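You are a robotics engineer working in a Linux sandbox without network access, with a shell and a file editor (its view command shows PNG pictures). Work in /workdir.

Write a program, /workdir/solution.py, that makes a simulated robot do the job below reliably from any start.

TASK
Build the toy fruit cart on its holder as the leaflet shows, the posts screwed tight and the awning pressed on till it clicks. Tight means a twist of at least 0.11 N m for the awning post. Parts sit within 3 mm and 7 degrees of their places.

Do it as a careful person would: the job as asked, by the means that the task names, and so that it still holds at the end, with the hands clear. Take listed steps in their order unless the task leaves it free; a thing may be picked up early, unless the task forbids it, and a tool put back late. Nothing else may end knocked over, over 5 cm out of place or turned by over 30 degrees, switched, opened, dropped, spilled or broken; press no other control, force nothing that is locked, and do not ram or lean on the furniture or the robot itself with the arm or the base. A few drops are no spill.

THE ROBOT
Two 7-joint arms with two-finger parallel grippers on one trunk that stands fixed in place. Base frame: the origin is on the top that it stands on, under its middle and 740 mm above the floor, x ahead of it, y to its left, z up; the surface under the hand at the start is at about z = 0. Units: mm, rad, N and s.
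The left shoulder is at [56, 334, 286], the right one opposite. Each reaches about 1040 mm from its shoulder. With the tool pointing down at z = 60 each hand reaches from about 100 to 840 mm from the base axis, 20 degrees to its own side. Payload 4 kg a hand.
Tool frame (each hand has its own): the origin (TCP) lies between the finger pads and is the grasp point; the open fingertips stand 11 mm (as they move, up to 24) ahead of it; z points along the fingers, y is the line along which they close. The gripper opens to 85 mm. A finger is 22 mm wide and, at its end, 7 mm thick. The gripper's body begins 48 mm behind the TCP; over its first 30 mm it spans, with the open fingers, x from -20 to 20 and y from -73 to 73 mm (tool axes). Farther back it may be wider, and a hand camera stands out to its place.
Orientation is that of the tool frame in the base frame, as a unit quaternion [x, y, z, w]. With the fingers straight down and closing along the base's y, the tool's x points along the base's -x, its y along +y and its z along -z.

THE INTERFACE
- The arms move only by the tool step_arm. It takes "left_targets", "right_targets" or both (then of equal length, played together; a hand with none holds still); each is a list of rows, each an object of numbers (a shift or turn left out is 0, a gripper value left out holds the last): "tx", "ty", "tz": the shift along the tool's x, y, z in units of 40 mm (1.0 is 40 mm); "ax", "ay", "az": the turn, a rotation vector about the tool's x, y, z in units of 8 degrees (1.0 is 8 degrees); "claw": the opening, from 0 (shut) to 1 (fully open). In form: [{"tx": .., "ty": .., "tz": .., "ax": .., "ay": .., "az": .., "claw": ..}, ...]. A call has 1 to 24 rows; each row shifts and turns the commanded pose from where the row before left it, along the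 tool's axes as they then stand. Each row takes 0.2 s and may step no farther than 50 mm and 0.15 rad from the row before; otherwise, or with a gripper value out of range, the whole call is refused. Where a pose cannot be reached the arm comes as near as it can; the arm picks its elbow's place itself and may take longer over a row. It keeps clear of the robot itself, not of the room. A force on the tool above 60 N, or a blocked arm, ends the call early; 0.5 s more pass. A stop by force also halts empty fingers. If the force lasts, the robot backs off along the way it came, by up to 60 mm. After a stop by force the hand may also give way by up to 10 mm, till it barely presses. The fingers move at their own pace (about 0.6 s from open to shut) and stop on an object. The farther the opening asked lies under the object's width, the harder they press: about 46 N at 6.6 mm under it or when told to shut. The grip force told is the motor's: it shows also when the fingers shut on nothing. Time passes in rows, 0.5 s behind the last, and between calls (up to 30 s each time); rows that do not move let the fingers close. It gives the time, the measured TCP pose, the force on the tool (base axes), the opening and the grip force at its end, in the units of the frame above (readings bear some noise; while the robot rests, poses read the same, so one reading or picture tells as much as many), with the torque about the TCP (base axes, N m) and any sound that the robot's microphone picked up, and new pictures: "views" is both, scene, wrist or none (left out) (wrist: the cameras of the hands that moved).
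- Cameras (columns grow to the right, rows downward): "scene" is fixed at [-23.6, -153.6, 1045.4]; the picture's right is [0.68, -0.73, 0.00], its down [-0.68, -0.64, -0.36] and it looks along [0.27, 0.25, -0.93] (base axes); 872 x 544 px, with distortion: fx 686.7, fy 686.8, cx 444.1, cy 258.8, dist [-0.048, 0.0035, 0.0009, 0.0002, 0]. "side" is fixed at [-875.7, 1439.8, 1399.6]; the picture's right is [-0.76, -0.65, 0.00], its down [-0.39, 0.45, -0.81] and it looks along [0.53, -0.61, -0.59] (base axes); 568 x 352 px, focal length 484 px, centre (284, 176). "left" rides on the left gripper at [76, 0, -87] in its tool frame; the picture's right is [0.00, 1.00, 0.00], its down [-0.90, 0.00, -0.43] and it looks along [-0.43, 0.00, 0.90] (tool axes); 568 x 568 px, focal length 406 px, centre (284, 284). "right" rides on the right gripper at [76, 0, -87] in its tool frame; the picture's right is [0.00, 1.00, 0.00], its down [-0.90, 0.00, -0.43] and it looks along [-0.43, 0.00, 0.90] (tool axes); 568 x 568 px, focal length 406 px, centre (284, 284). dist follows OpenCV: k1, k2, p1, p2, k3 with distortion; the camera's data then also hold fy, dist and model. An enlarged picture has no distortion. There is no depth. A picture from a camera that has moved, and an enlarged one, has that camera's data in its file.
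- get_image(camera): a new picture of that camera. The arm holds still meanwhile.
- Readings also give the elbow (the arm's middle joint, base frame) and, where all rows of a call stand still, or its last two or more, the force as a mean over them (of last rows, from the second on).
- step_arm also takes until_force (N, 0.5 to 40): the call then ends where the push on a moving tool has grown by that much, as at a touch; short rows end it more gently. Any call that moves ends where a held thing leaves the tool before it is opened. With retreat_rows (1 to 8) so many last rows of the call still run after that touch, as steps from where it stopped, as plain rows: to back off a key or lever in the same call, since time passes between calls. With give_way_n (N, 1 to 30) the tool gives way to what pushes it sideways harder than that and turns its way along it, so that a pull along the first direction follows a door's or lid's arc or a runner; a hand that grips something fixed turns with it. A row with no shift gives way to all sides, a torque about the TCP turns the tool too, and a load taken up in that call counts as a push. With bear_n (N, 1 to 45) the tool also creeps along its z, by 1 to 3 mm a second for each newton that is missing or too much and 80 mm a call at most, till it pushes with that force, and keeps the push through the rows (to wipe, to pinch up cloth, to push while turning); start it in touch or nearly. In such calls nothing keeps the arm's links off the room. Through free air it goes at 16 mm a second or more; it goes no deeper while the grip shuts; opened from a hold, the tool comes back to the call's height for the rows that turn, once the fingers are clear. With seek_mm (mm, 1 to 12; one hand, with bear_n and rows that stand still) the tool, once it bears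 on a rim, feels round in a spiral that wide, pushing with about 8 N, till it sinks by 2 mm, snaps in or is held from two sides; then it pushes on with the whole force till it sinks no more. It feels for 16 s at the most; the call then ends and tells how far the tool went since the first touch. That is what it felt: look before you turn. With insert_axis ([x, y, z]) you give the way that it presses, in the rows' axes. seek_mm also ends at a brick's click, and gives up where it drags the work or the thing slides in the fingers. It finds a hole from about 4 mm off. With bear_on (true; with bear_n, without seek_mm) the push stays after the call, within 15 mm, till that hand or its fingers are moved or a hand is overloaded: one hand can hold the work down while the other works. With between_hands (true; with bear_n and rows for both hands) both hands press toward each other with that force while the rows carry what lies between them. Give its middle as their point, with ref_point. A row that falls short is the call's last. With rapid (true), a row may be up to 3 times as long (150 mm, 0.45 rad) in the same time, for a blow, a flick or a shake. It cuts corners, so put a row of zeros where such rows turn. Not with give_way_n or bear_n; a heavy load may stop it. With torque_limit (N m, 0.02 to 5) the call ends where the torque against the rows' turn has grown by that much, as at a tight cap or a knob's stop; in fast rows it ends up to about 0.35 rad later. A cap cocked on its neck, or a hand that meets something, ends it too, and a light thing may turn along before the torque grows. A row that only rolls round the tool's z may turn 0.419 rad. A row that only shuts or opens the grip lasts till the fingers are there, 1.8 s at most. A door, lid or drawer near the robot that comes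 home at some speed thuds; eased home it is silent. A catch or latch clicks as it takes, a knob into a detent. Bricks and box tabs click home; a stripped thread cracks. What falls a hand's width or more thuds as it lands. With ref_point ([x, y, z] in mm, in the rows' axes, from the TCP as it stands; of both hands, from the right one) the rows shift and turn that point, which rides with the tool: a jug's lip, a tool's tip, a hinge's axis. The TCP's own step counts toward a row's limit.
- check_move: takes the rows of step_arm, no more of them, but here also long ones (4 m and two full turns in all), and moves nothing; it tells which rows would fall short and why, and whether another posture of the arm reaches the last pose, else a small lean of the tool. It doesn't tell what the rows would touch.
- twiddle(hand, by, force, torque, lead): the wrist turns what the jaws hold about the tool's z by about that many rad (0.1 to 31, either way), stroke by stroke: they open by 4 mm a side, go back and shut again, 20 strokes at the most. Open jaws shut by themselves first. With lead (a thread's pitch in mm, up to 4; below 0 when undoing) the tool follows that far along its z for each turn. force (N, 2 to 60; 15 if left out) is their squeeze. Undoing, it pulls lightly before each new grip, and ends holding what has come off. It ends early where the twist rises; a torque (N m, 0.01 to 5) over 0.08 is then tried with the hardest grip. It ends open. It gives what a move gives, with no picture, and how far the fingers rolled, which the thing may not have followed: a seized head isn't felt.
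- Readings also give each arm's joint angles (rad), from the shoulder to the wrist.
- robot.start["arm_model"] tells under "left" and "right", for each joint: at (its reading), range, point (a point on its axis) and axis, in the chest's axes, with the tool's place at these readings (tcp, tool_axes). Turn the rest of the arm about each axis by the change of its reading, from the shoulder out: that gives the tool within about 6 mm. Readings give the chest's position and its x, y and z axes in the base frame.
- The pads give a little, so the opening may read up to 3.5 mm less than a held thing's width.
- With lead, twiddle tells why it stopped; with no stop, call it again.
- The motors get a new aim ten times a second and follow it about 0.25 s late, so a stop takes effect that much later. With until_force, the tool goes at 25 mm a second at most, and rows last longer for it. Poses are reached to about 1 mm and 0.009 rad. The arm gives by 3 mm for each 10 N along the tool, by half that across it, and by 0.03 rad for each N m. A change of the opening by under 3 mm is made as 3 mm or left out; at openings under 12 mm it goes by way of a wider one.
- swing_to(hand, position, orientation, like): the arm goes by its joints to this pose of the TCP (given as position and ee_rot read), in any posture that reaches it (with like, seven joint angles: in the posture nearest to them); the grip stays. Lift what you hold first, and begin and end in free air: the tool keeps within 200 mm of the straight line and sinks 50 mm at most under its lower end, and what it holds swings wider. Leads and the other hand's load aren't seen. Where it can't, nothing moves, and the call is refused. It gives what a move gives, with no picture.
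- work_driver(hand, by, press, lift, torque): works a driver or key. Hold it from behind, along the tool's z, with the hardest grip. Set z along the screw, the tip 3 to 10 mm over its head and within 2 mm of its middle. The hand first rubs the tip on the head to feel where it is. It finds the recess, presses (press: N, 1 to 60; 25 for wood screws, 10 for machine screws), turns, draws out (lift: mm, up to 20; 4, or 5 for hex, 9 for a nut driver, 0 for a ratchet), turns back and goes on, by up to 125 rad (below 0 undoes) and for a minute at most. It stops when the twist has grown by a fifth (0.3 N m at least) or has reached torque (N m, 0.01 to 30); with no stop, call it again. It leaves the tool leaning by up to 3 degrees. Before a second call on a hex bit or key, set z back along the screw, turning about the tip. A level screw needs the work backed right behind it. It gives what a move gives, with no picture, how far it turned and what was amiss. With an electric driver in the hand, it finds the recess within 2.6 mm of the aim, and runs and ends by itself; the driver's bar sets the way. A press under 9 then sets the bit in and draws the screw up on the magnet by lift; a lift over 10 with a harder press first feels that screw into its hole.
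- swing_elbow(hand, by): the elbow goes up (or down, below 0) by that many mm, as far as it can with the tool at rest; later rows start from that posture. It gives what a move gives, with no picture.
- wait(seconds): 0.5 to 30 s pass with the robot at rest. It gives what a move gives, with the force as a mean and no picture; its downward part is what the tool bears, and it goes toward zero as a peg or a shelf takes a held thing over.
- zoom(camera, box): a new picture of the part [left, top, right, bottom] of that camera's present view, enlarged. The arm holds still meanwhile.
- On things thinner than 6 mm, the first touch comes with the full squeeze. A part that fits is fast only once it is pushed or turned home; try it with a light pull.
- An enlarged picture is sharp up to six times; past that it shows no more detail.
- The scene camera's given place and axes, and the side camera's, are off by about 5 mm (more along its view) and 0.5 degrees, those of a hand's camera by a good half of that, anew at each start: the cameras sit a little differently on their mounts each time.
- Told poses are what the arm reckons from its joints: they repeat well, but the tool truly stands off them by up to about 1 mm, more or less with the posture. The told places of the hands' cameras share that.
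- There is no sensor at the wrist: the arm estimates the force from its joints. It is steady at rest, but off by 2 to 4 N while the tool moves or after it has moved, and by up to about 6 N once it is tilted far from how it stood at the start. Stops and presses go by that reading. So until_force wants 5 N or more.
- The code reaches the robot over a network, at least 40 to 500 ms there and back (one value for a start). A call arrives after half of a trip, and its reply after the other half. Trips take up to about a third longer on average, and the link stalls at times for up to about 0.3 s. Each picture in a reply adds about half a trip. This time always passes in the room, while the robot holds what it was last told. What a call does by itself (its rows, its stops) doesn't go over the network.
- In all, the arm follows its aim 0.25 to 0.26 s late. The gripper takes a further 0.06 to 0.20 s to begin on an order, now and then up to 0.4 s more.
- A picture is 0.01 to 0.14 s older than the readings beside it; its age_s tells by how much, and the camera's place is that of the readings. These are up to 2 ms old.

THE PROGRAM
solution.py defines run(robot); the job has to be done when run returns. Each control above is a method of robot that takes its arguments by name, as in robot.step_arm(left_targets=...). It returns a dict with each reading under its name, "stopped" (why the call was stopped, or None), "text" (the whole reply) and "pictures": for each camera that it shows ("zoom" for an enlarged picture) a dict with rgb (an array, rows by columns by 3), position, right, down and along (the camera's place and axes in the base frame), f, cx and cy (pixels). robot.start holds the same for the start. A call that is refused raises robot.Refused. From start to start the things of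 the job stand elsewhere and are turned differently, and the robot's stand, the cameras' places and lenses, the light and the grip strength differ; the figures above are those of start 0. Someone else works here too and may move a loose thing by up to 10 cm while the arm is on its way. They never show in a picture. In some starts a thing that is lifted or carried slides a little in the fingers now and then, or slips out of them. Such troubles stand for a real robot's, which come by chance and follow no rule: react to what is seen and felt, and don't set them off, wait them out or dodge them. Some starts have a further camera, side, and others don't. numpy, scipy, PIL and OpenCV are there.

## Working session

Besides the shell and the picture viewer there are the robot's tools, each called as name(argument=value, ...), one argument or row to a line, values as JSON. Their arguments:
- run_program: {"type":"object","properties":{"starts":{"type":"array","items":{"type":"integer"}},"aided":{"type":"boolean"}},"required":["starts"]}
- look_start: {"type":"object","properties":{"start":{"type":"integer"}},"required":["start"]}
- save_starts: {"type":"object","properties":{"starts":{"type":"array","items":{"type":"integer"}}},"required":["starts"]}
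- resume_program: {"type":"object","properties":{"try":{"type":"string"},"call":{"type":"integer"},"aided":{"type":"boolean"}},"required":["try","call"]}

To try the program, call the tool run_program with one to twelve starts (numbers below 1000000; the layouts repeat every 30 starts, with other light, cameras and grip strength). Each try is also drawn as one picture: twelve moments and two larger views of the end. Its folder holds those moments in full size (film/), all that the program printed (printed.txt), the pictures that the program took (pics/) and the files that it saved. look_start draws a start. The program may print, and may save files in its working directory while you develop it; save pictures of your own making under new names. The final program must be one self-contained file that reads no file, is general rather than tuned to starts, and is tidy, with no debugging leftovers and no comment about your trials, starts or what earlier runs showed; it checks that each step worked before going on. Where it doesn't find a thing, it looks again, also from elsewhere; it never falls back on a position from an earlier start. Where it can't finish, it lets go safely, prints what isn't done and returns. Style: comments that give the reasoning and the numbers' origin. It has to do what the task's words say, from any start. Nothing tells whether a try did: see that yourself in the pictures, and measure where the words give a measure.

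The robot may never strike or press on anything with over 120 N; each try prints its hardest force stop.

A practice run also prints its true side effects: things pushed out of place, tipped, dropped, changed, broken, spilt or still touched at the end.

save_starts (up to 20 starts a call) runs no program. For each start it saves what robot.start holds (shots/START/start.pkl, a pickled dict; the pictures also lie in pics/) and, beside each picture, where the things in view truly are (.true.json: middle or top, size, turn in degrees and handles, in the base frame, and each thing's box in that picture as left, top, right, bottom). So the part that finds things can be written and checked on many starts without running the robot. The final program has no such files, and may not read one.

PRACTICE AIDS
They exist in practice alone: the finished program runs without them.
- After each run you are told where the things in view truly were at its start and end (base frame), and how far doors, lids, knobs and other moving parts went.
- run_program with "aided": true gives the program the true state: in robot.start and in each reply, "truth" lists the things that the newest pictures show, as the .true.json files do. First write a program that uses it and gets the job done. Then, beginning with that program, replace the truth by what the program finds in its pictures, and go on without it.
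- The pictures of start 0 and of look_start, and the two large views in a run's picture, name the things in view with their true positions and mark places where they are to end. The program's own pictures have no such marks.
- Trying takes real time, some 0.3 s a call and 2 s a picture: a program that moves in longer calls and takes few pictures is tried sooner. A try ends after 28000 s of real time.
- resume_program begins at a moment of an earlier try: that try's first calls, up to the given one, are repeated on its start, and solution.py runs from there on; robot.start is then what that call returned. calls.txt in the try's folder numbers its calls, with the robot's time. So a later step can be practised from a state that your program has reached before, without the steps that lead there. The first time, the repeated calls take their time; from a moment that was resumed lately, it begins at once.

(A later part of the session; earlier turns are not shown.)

```bash
cd /workdir && wc -l src/*.py && cat src/c_vision.py
```

```text
  207 src/a_base.py
  136 src/b_models.py
  507 src/c_vision.py
  150 src/d_arm.py
  128 src/e_world.py
  216 src/f_plan.py
  575 src/g_job.py
 1919 total
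# ---------------------------------------------------------------- pictures

# How each colour looks beside the table's brown: ln(red / green), ln(blue / green) and
# ln(brightness), then the spread of the two ratios and that of the brightness.
COLOURS = {"table": (0.0, 0.0, -0.1, 0.045, 0.45), "tan": (0.01, -0.16, -0.07, 0.045, 0.4),
           "card": (0.11, -0.27, -0.1, 0.07, 0.45), "grey": (-0.2, 0.22, -0.15, 0.045, 0.3),
           "white": (-0.16, 0.14, 0.5, 0.045, 0.25), "cream": (-0.08, -0.03, 0.4, 0.045, 0.25),
           "black": (-0.08, 0.09, -1.3, 0.08, 0.35), "blue": (-0.5, 0.66, -0.1, 0.15, 0.55),
           "red": (0.9, 0.08, -0.35, 0.19, 0.55), "yellow": (0.03, -0.95, -0.05, 0.2, 0.55),
           "purple": (0.28, 0.8, -0.3, 0.14, 0.55), "green": (-0.8, -0.55, -0.4, 0.18, 0.55),
           "orange": (0.35, -0.5, 0.0, 0.09, 0.4)}
MIXED_PAINTS = {"steel": ("grey", "white", "cream"), "spokes": ("yellow", "red", "orange"),
                "crate": ("card", "tan"), "card": ("card", "tan"), "wood": ("table", "tan"),
                "print": ("white", "grey")}
# What else a paint may look like: with the light full on it, and in the shade.
GLARE = {"cream": ("white",)}
SHADE = {"cream": ("tan",), "tan": ("table",), "crate": ("table",), "white": ("grey",)}


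@lru_cache(maxsize=None)
def colours_of(paint, glare=False, shade=False):
    """1 for each of COLOURS that the paint may show."""
    shown = MIXED_PAINTS.get(paint, (paint,)) + GLARE.get(paint, ()) * glare + SHADE.get(paint, ()) * shade
    return np.array([colour in shown for colour in COLOURS], np.float32)


class View:
    """A picture with its pinhole camera. `masks` are (shape, pose) of what rides in front of it."""

    def __init__(self, picture, camera, masks=()):
        rgb = np.asarray(picture["rgb"])
        self.f, self.centre = picture["f"], np.array([picture["cx"], picture["cy"]])
        if "dist" in picture:
            cx, cy = self.centre - 0.5
            lens = np.array([[self.f, 0, cx], [0, picture.get("fy", self.f), cy], [0, 0, 1]])
            plain = np.array([[self.f, 0, cx], [0, self.f, cy], [0, 0, 1]])
            rgb = cv2.undistort(rgb, lens, np.asarray(picture["dist"], float), None, plain)
        self.rgb = cv2.GaussianBlur(rgb.astype(np.float32), (0, 0), 0.8)
        self.size = np.array(rgb.shape[1::-1])
        self.camera, self.masks, self.beside = camera, list(masks), {}
        self.table = self.table_colour()

    def table_colour(self):
        """The table is the one large brown thing, and serves as the white card."""
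        pixels = self.rgb[::3, ::3].reshape(-1, 3) + 1
        red, blue = pixels[:, 0] / pixels[:, 1], pixels[:, 2] / pixels[:, 1]
        brown = (red > 1.08) & (red < 1.36) & (blue > 0.72) & (blue < 0.93)
        return np.median(pixels[brown], 0) if brown.mean() > 0.03 else np.array([140.0, 117.0, 96.0])

    def shares(self, rgb):
        """How far each pixel belongs to each of COLOURS, along a new last axis."""
        relative = (rgb / self.table).astype(np.float32)
        red, green, blue = np.moveaxis(np.log(relative + 0.05), -1, 0)[..., None]
        light = np.log(relative.mean(-1, keepdims=True) + 0.01)
        a, b, level, spread, light_spread = np.array(list(COLOURS.values()), np.float32).T
        off = ((red - green - a) ** 2 + (blue - green - b) ** 2) / spread ** 2 + ((light - level) / light_spread) ** 2
        likely = (1 + off / 8) ** -6 * (0.1 / spread) ** 2
        return likely / (likely.sum(-1, keepdims=True) + 3e-4)

    @cached_property
    def grid(self):
        """Every third pixel's place; the searches work at this size."""
        return np.stack(np.meshgrid(*[np.arange(1.5, length, 3) for length in self.size]), -1)

    @cached_property
    def grid_shares(self):
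        return self.shares(self.sample(self.rgb, self.grid))

    def free(self, things):
        """1 for the grid's pixels that neither the masks nor these (shape, pose) cover, else 0."""
        free = np.ones(self.grid.shape[:2], np.float32)
        for shape, pose in self.masks + list(things):
            key = id(shape), pose.tobytes()
            if key not in self.beside:
                far, _ = cast_all([(shape, pose)], self.camera[:3, 3], self.rays(self.grid.reshape(-1, 2)), 1.5)
                self.beside[key] = np.isinf(far).reshape(free.shape)
            free *= self.beside[key]
        return free

    def project(self, points):
        local = carry(inv(self.camera), points)
        return self.centre + self.f * local[..., :2] / np.maximum(local[..., 2:], 1.0)

    def inside(self, pixels, border=0.0):
        return np.all((pixels > border) & (pixels < self.size - border), axis=-1)

    def rays(self, pixels):
        flat = (np.asarray(pixels, float) - self.centre) / self.f
        return unit(np.concatenate([flat, np.ones_like(flat[..., :1])], -1)) @ self.camera[:3, :3].T

    def on_level(self, pixels, z):
        rays, eye = self.rays(pixels), self.camera[:3, 3]
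        return eye + rays * (z - eye[2]) / np.minimum(rays[..., 2:], -1e-3)

    def mm_per_pixel(self, points):
        return norm(points - self.camera[:3, 3], axis=-1) / self.f

    @staticmethod
    def sample(image, pixels):
        """Values at pixel places (the first pixel's middle is at 0.5, 0.5); 0 outside."""
        at = np.clip(pixels - 0.5, -9, 9999).astype(np.float32)
        return cv2.remap(image, at[..., 0], at[..., 1], cv2.INTER_LINEAR)


def cast_all(things, eye, rays, swell=0.0):
    """Distance and paint of the first of some (shape, pose) that each ray meets."""
    far, paint = np.full(len(rays), np.inf), np.full(len(rays), "", "U8")
    for shape, pose in things:
        length, _, met = shape.cast(carry(inv(pose), eye), rays @ pose[:3, :3], swell)
        first = length < far
        far[first], paint[first] = length[first], met[first]
    return far, paint


# ---------------------------------------------------------------- measuring a thing by its edges

def visible_edges(shape, pose, view, others=()):
    """The model's edge points that the view should show.

    Two rays pass each point, a hair to either side. The edge shows where nothing lies before it
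    and the rays meet different paints or different faces. Returns the points (in the shape's
    frame), the edges' normals in the picture, and the paints behind and ahead of each normal."""
    eye = carry(inv(pose), view.camera[:3, 3])
    points, along, face_a, face_b = np.split(shape.edges, 4, axis=1)
    sight = points - eye
    front_a, front_b = (face_a * sight).sum(1) < 0, (face_b * sight).sum(1) < 0
    keep = (front_a != front_b) | ((face_a * face_b).sum(1) < 0.85)
    keep &= view.inside(view.project(carry(pose, points)), 6)
    slant = norm(np.cross(unit(sight), along), axis=1)
    keep &= slant > 0.2                                             # an edge seen end-on has no normal
    points, along, sight, slant = points[keep], along[keep], sight[keep], slant[keep]
    far, aside = norm(sight, axis=1), unit(np.cross(sight, along))
    rays = [unit(sight + side * 0.15 * aside) for side in (-1, 1)]
    (far_a, face_a, paint_a), (far_b, face_b, paint_b) = [shape.cast(eye, ray) for ray in rays]
    far_a, far_b = np.minimum(far_a, 1e4), np.minimum(far_b, 1e4)
    step = np.abs(((rays[0] * far_a[:, None] - rays[1] * far_b[:, None]) * face_a).sum(1))
    keep = (paint_a != paint_b) | ((paint_a != "") & (((face_a * face_b).sum(1) < 0.85) | (step > 1.0)))
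    keep &= (np.maximum(far_a, far_b) > far - 0.5) & (np.abs(np.minimum(far_a, far_b) - far) < 3.2 / slant)
    points, aside, along, far, paint_a, paint_b = [v[keep] for v in (points, aside, along, far, paint_a, paint_b)]

    # Other things hide some of the points, and lend their paint to the background of others.
    world, eye = carry(pose, points), view.camera[:3, 3]
    rays = unit(world - eye)
    hidden = cast_all(view.masks, eye, rays, 1.5)[0] < far
    if others:
        hidden |= cast_all(others, eye, rays, 0.6)[0] < far - 2.5
        behind = cast_all(others, eye, rays)[1]
        paint_a, paint_b = np.where(paint_a == "", behind, paint_a), np.where(paint_b == "", behind, paint_b)
    pixels = view.project(world)
    tangent = unit(view.project(carry(pose, points + 0.1 * along)) - pixels)
    normal = tangent[:, ::-1] * (1, -1)
    normal *= np.sign(((view.project(carry(pose, points + 0.1 * aside)) - pixels) * normal).sum(1))[:, None]
    return [v[~hidden] for v in (points, normal, paint_a, paint_b)]


class Edges:
    """A model's edges, each paired with the best edge across it in the picture, within `reach` mm.

    An edge in the picture is a peak of the colour's slope. It is the better the more the colours
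    to its sides are the expected paints, and the nearer it lies."""

    def __init__(self, shape, pose, view, others, reach):
        self.view = view
        self.points, self.normal, paint_a, paint_b = visible_edges(shape, pose, view, others)
        self.outline = paint_a != paint_b
        world = carry(pose, self.points)
        self.scale, self.found = view.mm_per_pixel(world), view.project(world)
        self.expected, self.weight = self.found, np.zeros(len(world))
        if not len(world):
            return
        reach = max(reach / np.median(self.scale), 2.0)
        steps = np.arange(-math.ceil(reach) - 2.5, math.ceil(reach) + 3, 0.5)
        rgb = view.sample(view.rgb, self.found[:, None] + steps[:, None] * self.normal[:, None])
        slope = norm(rgb[:, 5:-3] - rgb[:, 3:-5], axis=2)
        shares = view.shares(rgb)

        def like(paints, other):
            """How like these paints the colours are; where there is none, how unlike the other side's."""
            own, rest = [np.einsum("nlc,nc->nl", shares, np.array([colours_of(name, True, shade) for name in names]))
                         for names, shade in ((paints, True), (other, False))]
            return np.where(paints[:, None] == "", 1 - rest, own)

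        behind, ahead = like(paint_a, paint_b)[:, :-8], like(paint_b, paint_a)[:, 8:]
        worth = (slope / (slope + 6) * (0.15 + 0.85 * behind) * (0.15 + 0.85 * ahead))[:, 1:-1]
        worth *= (slope[:, 1:-1] >= slope[:, :-2]) & (slope[:, 1:-1] > slope[:, 2:])
        rows, best = np.arange(len(world)), (worth * np.exp(-0.5 * (steps[5:-5] / reach) ** 2)).argmax(1)
        before, peak, after = [slope[rows, best + k] for k in range(3)]
        fine = np.clip(0.25 * (after - before) / np.maximum(2 * peak - before - after, 1e-3), -0.25, 0.25)
        self.found = self.found + (steps[5 + best] + fine)[:, None] * self.normal
        self.worth = (worth * np.where(self.outline, 1.0, 0.5)[:, None]).astype(np.float32)
        self.weight = self.worth[rows, best]

    def votes(self, place, trials):
        """How well the picture supports each row of `trials`, where place(row) is the model's pose."""
        if not len(self.points):
            return 0.0
        slopes = [((self.view.project(carry(place(0.1 * step), self.points)) - self.expected) * self.normal).sum(1) / 0.1
                  for step in np.eye(6)]
        slack = max(1, round(2 / np.median(self.scale)))        # a millimetre, in the half pixels of `worth`
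        worth = cv2.blur(cv2.dilate(self.worth, np.ones((1, 2 * slack + 1))), (2 * slack + 1, 1))
        worth[:, [0, -1]] = 0
        columns = np.clip(2 * trials @ slopes + worth.shape[1] / 2, 0, worth.shape[1] - 1).astype(int)
        return worth[np.arange(len(worth)), columns].sum(1)

    def misses(self, pose):
        """By how many mm each edge of the model at this pose misses its partner."""
        return ((self.view.project(carry(pose, self.points)) - self.found) * self.normal).sum(1) * self.scale

    def borne_out(self, pose):
        """For each edge of the outline: does the picture show it?"""
        near = np.abs(self.misses(pose)) < np.maximum(0.7, 1.3 * self.scale)
        return (near & (self.weight > 0.2))[self.outline]

    def closeness(self, pose):
        return self.weight * np.exp(-(self.misses(pose) / np.maximum(0.4, 0.7 * self.scale)) ** 2)


def least_squares(residuals, weights, tolerance, sigma, start):
    """Gauss-Newton with a Cauchy loss of this tolerance and a prior of these sigmas about zero."""
    x = np.array(start, float)
    for _ in range(4):
        error = residuals(x)
        slopes = np.stack([(residuals(x + 0.01 * step) - error) / 0.01 for step in np.eye(len(x))], 1)
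        weighted = slopes.T * weights / (1 + (error / tolerance) ** 2)
        information = weighted @ slopes + np.diag(np.asarray(sigma, float) ** -2)
        x -= np.linalg.solve(information, weighted @ error + x / np.square(sigma))
    return x


def edge_weights(sets):
    """Neighbouring edges err alike, so that a view counts as 40 edges that are good to 0.6 pixels, or 0.25 mm."""
    return np.concatenate([edges.weight * 40 / max(edges.weight.sum(), 40) / np.maximum(0.25, 0.6 * edges.scale) ** 2
                           for edges in sets])


class Fit(NamedTuple):
    pose: np.ndarray
    share: float        # of the outline, that the pictures bear out
    score: float        # how closely all edges match: tells a thing from its near twin


def measure(shape, pose, views, others, sigma, reaches, axes=None):
    """Fits a pose to the views.

    `sigma` tells how far the pose may be off, as shifts and turns in `axes` (else the base's axes,
    at the thing's middle). `reaches` are the search widths of the rounds. Where the first is wide, an
    edge is easily taken for its neighbour; so the three loosest ways to move are first tried out in full."""
    axes = shift(*carry(pose, shape.middle)) if axes is None else axes
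    relative, x = inv(axes) @ pose, np.zeros(6)

    def place(x):
        return axes @ twist(x) @ relative

    for number, reach in enumerate(reaches):
        sets = [Edges(shape, place(x), view, others, reach) for view in views]
        if sum(edges.outline.sum() for edges in sets) < 15:
            return Fit(pose, 0.0, 0.0)
        if number == 0 and reach > 4:
            loosest = np.argsort(np.multiply(sigma, np.repeat([1, math.radians(shape.radius / 2)], 3)))[3:]
            trials = np.zeros((21 ** 3, 6))
            trials[:, loosest] = list(product(np.linspace(-1.3, 1.3, 21), repeat=3))
            likely = np.exp(-0.05 * np.square(trials).sum(1))
            x = sigma * trials[np.argmax(likely * sum(edges.votes(place, sigma * trials) for edges in sets))]
        else:
            x = least_squares(lambda x: np.concatenate([edges.misses(place(x)) for edges in sets]),
                              edge_weights(sets), max(0.3, reach / 3), sigma, x)
    return Fit(place(x), np.concatenate([edges.borne_out(place(x)) for edges in sets]).mean(),
               np.concatenate([edges.closeness(place(x)) for edges in sets]).mean())


def calibrate(shape, pose, views, others):
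    """Finds how a hand's camera truly sits, from views of one thing on the table from several sides and heights.

    The mount's error turns with the hand while the thing stays, which tells the two apart.
    Corrects the views' cameras. Returns the correction, in the camera's axes, and the thing's pose."""
    told, x = [view.camera for view in views], np.zeros(12)

    def arrange(x):
        for view, camera in zip(views, told):
            view.camera = camera @ twist(x[:6])
        return pose @ twist(x[6:])

    def misses(x):
        place = arrange(x)
        return np.concatenate([edges.misses(place) for edges in sets])

    # At first each view finds the thing by itself, as they do not agree yet.
    places = [measure(shape, pose, [view], others, (14, 14, 10, 0.3, 0.3, 1), (22, 3, 1.5, 1)).pose for view in views]
    for reach in (3, 2, 1):
        sets = [Edges(shape, place, view, others, reach) for view, place in zip(views, places)]
        for tolerance in (reach, reach / 3):
            x = least_squares(misses, edge_weights(sets), tolerance, (3, 3, 5, 0.3, 0.3, 0.3, 20, 20, 0.1, 0.03, 0.03, 10), x)
        places = [arrange(x)] * len(views)
    return twist(x[:6]), arrange(x)


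def lettering(view, pose):
    """How much fine white print shows on the holder's plate at -x, where it should say "< HANDLE"."""
    plate = np.stack(np.meshgrid(np.arange(-95, -42, 0.5), np.arange(-19, 19, 0.5), [4.0]), -1)[:, :, 0]
    pale = view.sample(view.rgb, view.project(carry(pose, plate))).min(-1)
    return cv2.morphologyEx(pale, cv2.MORPH_TOPHAT, np.ones((9, 9))).mean()


# ---------------------------------------------------------------- searching the table

def resting(shape, attitude=turn()):
    """The pose in which a shape rests on the table, turned like this, its middle over the origin."""
    return shift(*-carry(attitude, shape.middle)[:2], -bottom(shape, attitude)) @ attitude


def probes(shape, pose):
    """Points just under the painted skin with their paints, and points on the table round its foot."""
    step = max(2.0, shape.radius / 25)
    line = np.arange(-shape.radius - 7 * step, shape.radius + 7 * step, step)
    grid = np.stack(np.meshgrid(line, line, [0.0]), -1).reshape(-1, 3)
    middle, pick = carry(pose, shape.middle), np.random.default_rng(0).permutation
    inner, paints, foot = [], [], []
    for way, count in (((0.6, 0, 1), 20), ((-0.6, 0, 1), 20), ((0, 0.6, 1), 20), ((0, -0.6, 1), 20), ((0, 0, 1), 50)):
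        eye = middle + 1e4 * np.array(way)
        rays = unit(grid + middle - eye)
        far, paint = cast_all([(shape, pose)], eye, rays)
        hit = pick(np.flatnonzero(~np.isin(paint, ("", "steel", "crate"))))
        points = eye + rays[hit] * (far[hit, None] + 1.5)
        inner.append(points[:count])
        paints.append(paint[hit[:count]])
        foot.append(points[points[:, 2] < 50])
    beside = cKDTree(grid[np.isfinite(far), :2]).query(grid[:, :2])[0] > 2.5 * step
    close = cKDTree(np.vstack(foot)[:, :2]).query(grid[:, :2])[0] < 5 * step
    return np.vstack(inner), np.concatenate(paints), pick(grid[beside & close])[:60]


class Search:
    """Rates places for a shape in one resting pose: its paints should show on it and not around it."""

    def __init__(self, shape, rest, views, frees):
        self.rest, self.views, self.frees = rest, views, frees
        self.inner, self.paints, self.outer = probes(shape, rest)
        corners = carry(rest, shape.corners)
        self.extremes = 0.75 * corners[(corners @ np.array([(1, 1, 0), (1, -1, 0), (-1, 1, 0), (-1, -1, 0)]).T).argmax(0)]
        names, counts = np.unique(self.paints, return_counts=True)
        self.main = names[counts.argmax()]
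        self.maps = [{name: cv2.GaussianBlur(view.grid_shares @ colours_of(name) * free, (0, 0), 0.7) for name in names}
                     for view, free in zip(views, frees)]

    @staticmethod
    def spread(points, places):
        """The points as they would lie for each row of x, y, yaw."""
        cos, sin = np.cos(np.radians(places[:, 2:])), np.sin(np.radians(places[:, 2:]))
        x, y, z = points.T
        return np.stack([places[:, :1] + cos * x - sin * y, places[:, 1:2] + sin * x + cos * y, z + 0 * cos], -1)

    def rate(self, places):
        """A rating up to 1 for each view and each place."""
        world, ratings = self.spread(np.vstack([self.inner, self.outer]), places), []
        for view, maps, free in zip(self.views, self.maps, self.frees):
            inner, outer = np.split(view.project(world) / 3, [len(self.inner)], axis=1)
            right = sum(view.sample(image, inner[:, self.paints == name]).sum(1) for name, image in maps.items())
            wrong = view.sample(free, inner).sum(1) - right
            ratings.append((right - 0.7 * wrong) / len(self.inner) - 0.7 * view.sample(maps[self.main], outer).mean(1))
        return np.array(ratings)

    def total(self, places):
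        """A view in which something unknown stands before the thing must not outvote the others."""
        return np.maximum(self.rate(places), 0).sum(0)

    def best(self, allowed, count, yaws, cell):
        """The best few poses with their ratings, among those whose every point allowed(points) lets through."""
        level = self.inner[:, 2].mean()
        seeds = np.vstack([view.on_level(view.grid[maps[self.main] > 0.5], level)
                           for view, maps in zip(self.views, self.maps)])
        cells = np.unique((seeds[allowed(seeds), :2] / cell).round(), axis=0)
        cells = np.unique(np.vstack([cells + step for step in ((0, 0), (1, 0), (-1, 0), (0, 1), (0, -1))]), axis=0)
        places = np.vstack([np.c_[cells * cell, np.full(len(cells), yaw)] for yaw in yaws])
        places = places[allowed(self.spread(self.extremes, places)).all(1)]
        if not len(places):
            return []
        total = np.concatenate([self.total(rows) for rows in np.array_split(places, 1 + len(places) // 2000)])
        moves, found = np.array(list(product(range(-2, 3), repeat=3))), []
        while len(found) < count and total.max() > 0.1:
            place = places[total.argmax()]
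            total[norm(places[:, :2] - place[:2], axis=1) < 2.5 * cell] = 0
            for fine in (0.4, 0.15):
                rows = place + moves * fine * (cell, cell, 15)
                place = rows[self.total(rows).argmax()]
            found.append((shift(*place[:2]) @ turn(z=place[2]) @ self.rest, self.rate(place[None])[:, 0]))
        return found


# ---------------------------------------------------------------- searching for what has fallen

def sphere(count):
    """So many evenly spread directions."""
    k = np.arange(count)
    z, around = 1 - (2 * k + 1) / count, k * math.pi * (3 - math.sqrt(5))
    return np.c_[np.sqrt(1 - z * z) * np.cos(around), np.sqrt(1 - z * z) * np.sin(around), z]


WAYS = sphere(150)


@lru_cache(maxsize=None)
def silhouettes(shape):
    """The shape from each of WAYS: 40 points on it, their paints, and 40 points just beside it; about its middle."""
    step, random = shape.radius / 26, np.random.default_rng(0)
    grid = step * np.array(list(product(range(-32, 33), range(-32, 33), [0])))
    points, paints = [], []
    for way in WAYS:
        eye = 1e4 * way
        rays = unit(Rotation.align_vectors([way], [(0, 0, 1)])[0].apply(grid) - eye)
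        far, _, paint = shape.cast(eye + shape.middle, rays)
        hit = np.flatnonzero(np.isfinite(far))
        gap, nearest = cKDTree(grid[hit]).query(grid)
        on = random.choice(hit[paint[hit] != "steel"], 40)
        beside = random.choice(np.flatnonzero((gap > 1.2 * step + 0.5) & (gap < 2.5 * step + 2)), 40)
        both = np.r_[on, beside]
        points.append(eye + rays[both] * far[hit[nearest[both]], None])
        paints.append(paint[on])
    return np.array(points, np.float32), np.array(paints)


class Tumbled:
    """Looks for a thing that lies any way up, on anything, in pictures from several sides."""

    def __init__(self, shape, views, others):
        self.shape, self.views, self.others = shape, views, others
        self.points, paints = silhouettes(shape)
        names, index = np.unique(paints, return_inverse=True)
        self.layers = np.c_[index.reshape(paints.shape), np.full(paints.shape, len(names))]
        colours = np.max([colours_of(name, True) for name in names], 0)
        self.maps, self.depths, self.evidence = [], [], []
        for view in views:
            # A known thing may hide this one, or may be what shows its colours: such pixels have no say.
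            eye, rays, size = view.camera[:3, 3], view.rays(view.grid.reshape(-1, 2)), view.grid.shape[:2]
            far, paint = cast_all(others + view.masks, eye, rays, 1.0)
            kinds, index = np.unique(paint, return_inverse=True)
            alike = np.array([colours @ colours_of(kind, True) > 0 for kind in kinds])[index].reshape(size)
            own = cv2.dilate(alike.astype(np.uint8), np.ones((3, 3))) == 0
            shown = view.grid_shares @ colours * own
            on = [view.grid_shares @ (colours_of(name, True) + colours) * np.where(own, 1, 0.6) - 1 for name in names]
            self.maps.append(np.stack([cv2.GaussianBlur(np.float32(image), (0, 0), 0.7) for image in on + [-shown]], -1))
            self.depths.append(far.reshape(size))
            self.evidence.append(shown)

    def lookup(self, number, points):
        """The grid's row and column at which a view shows the points, and whether it can."""
        view = self.views[number]
        pixels = view.project(points)
        column, row = np.moveaxis(np.clip(pixels / 3, 0, np.array(view.grid.shape[1::-1]) - 1).astype(int), -1, 0)
        bare = norm(points - view.camera[:3, 3], axis=-1) < self.depths[number][row, column] + 4
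        return row, column, view.inside(pixels) & bare

    def lump(self, near):
        """The middle of the thickest lump of space within 160 mm of `near` that shows the thing's colours, or None."""
        line = np.arange(-160, 161, 4)
        cells = np.stack(np.meshgrid(near[0] + line, near[1] + line, np.arange(2, 190, 4)), -1).reshape(-1, 3)
        votes = 0
        for number, shown in enumerate(self.evidence):
            row, column, open_view = self.lookup(number, cells)
            votes += (2 * shown[row, column] - 1) * open_view
        lump = cells[votes > 1.3]
        if len(lump) < 10:
            return None
        tree, some = cKDTree(lump), lump[::1 + len(lump) // 500]
        middle = some[tree.query_ball_point(some, 20, return_length=True).argmax()]
        for _ in range(3):
            middle = lump[tree.query_ball_point(middle, 1.2 * self.shape.radius)].mean(0)
        return middle

    def rate(self, turns, places):
        """For each turn and place of the middle: its paints should show on it, and not beside it."""
        total = 0
        for number, view in enumerate(self.views):
            way = (np.einsum("nij,ni->nj", turns, view.camera[:3, 3] - places) @ WAYS.T).argmax(1)
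            row, column, open_view = self.lookup(number, self.points[way] @ turns.swapaxes(1, 2) + places[:, None])
            total += 2 * (self.maps[number][row, column, self.layers[way]] * open_view).mean(1)
        return total / len(self.views)

    def fits(self, near):
        """Many guesses climb side by side, by ever smaller random steps, and the worse ones drop out.

        The edges then decide between the last few and their mirror images."""
        shape, middle, random = self.shape, self.lump(near), np.random.default_rng(0)
        if middle is None:
            return []
        hull = shape.corners[ConvexHull(shape.corners).vertices] - shape.middle
        turns = Rotation.random(6000, random_state=0).as_matrix()
        places = np.tile(middle, (6000, 1))
        worth = self.rate(turns, places)
        for count, size in ((200, 1), (150, 0.8), (100, 0.65), (70, 0.5), (50, 0.4), (35, 0.3), (25, 0.2), (15, 0.15), (10, 0.1)):
            best = np.repeat(np.argsort(-worth)[:count], 50)
            steps = size * random.normal(size=(len(best), 6)) * (np.arange(len(best)) % 50 > 0)[:, None]
            turns = Rotation.from_rotvec(0.25 * steps[:, :3]).as_matrix() @ turns[best]
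            places = places[best] + (2 + shape.radius / 10) * steps[:, 3:]
            places[:, 2] = np.maximum(places[:, 2], -(turns[:, 2] @ hull.T).min(1))
            worth = self.rate(turns, places)
            best = 50 * np.arange(count) + worth.reshape(count, 50).argmax(1)
            turns, places, worth = turns[best], places[best], worth[best]
        poses = []
        for k in np.argsort(-worth):
            pose = shift(*places[k])
            pose[:3, :3] = turns[k]
            if len(poses) < 3 and all(distance(pose, other)[1] > 15 for other in poses):
                poses.append(pose)
        poses += [poses[0] @ flip for flip in (turn(x=180), turn(y=180), turn(z=180), turn(z=90))]
        self.poses=[pose @ shift(*-shape.middle) for pose in poses]; self.worth=worth.max()
        return [measure(shape, pose @ shift(*-shape.middle), self.views, self.others, (4, 4, 4, 6, 6, 6), (4, 3, 2, 1))
                for pose in poses]
```

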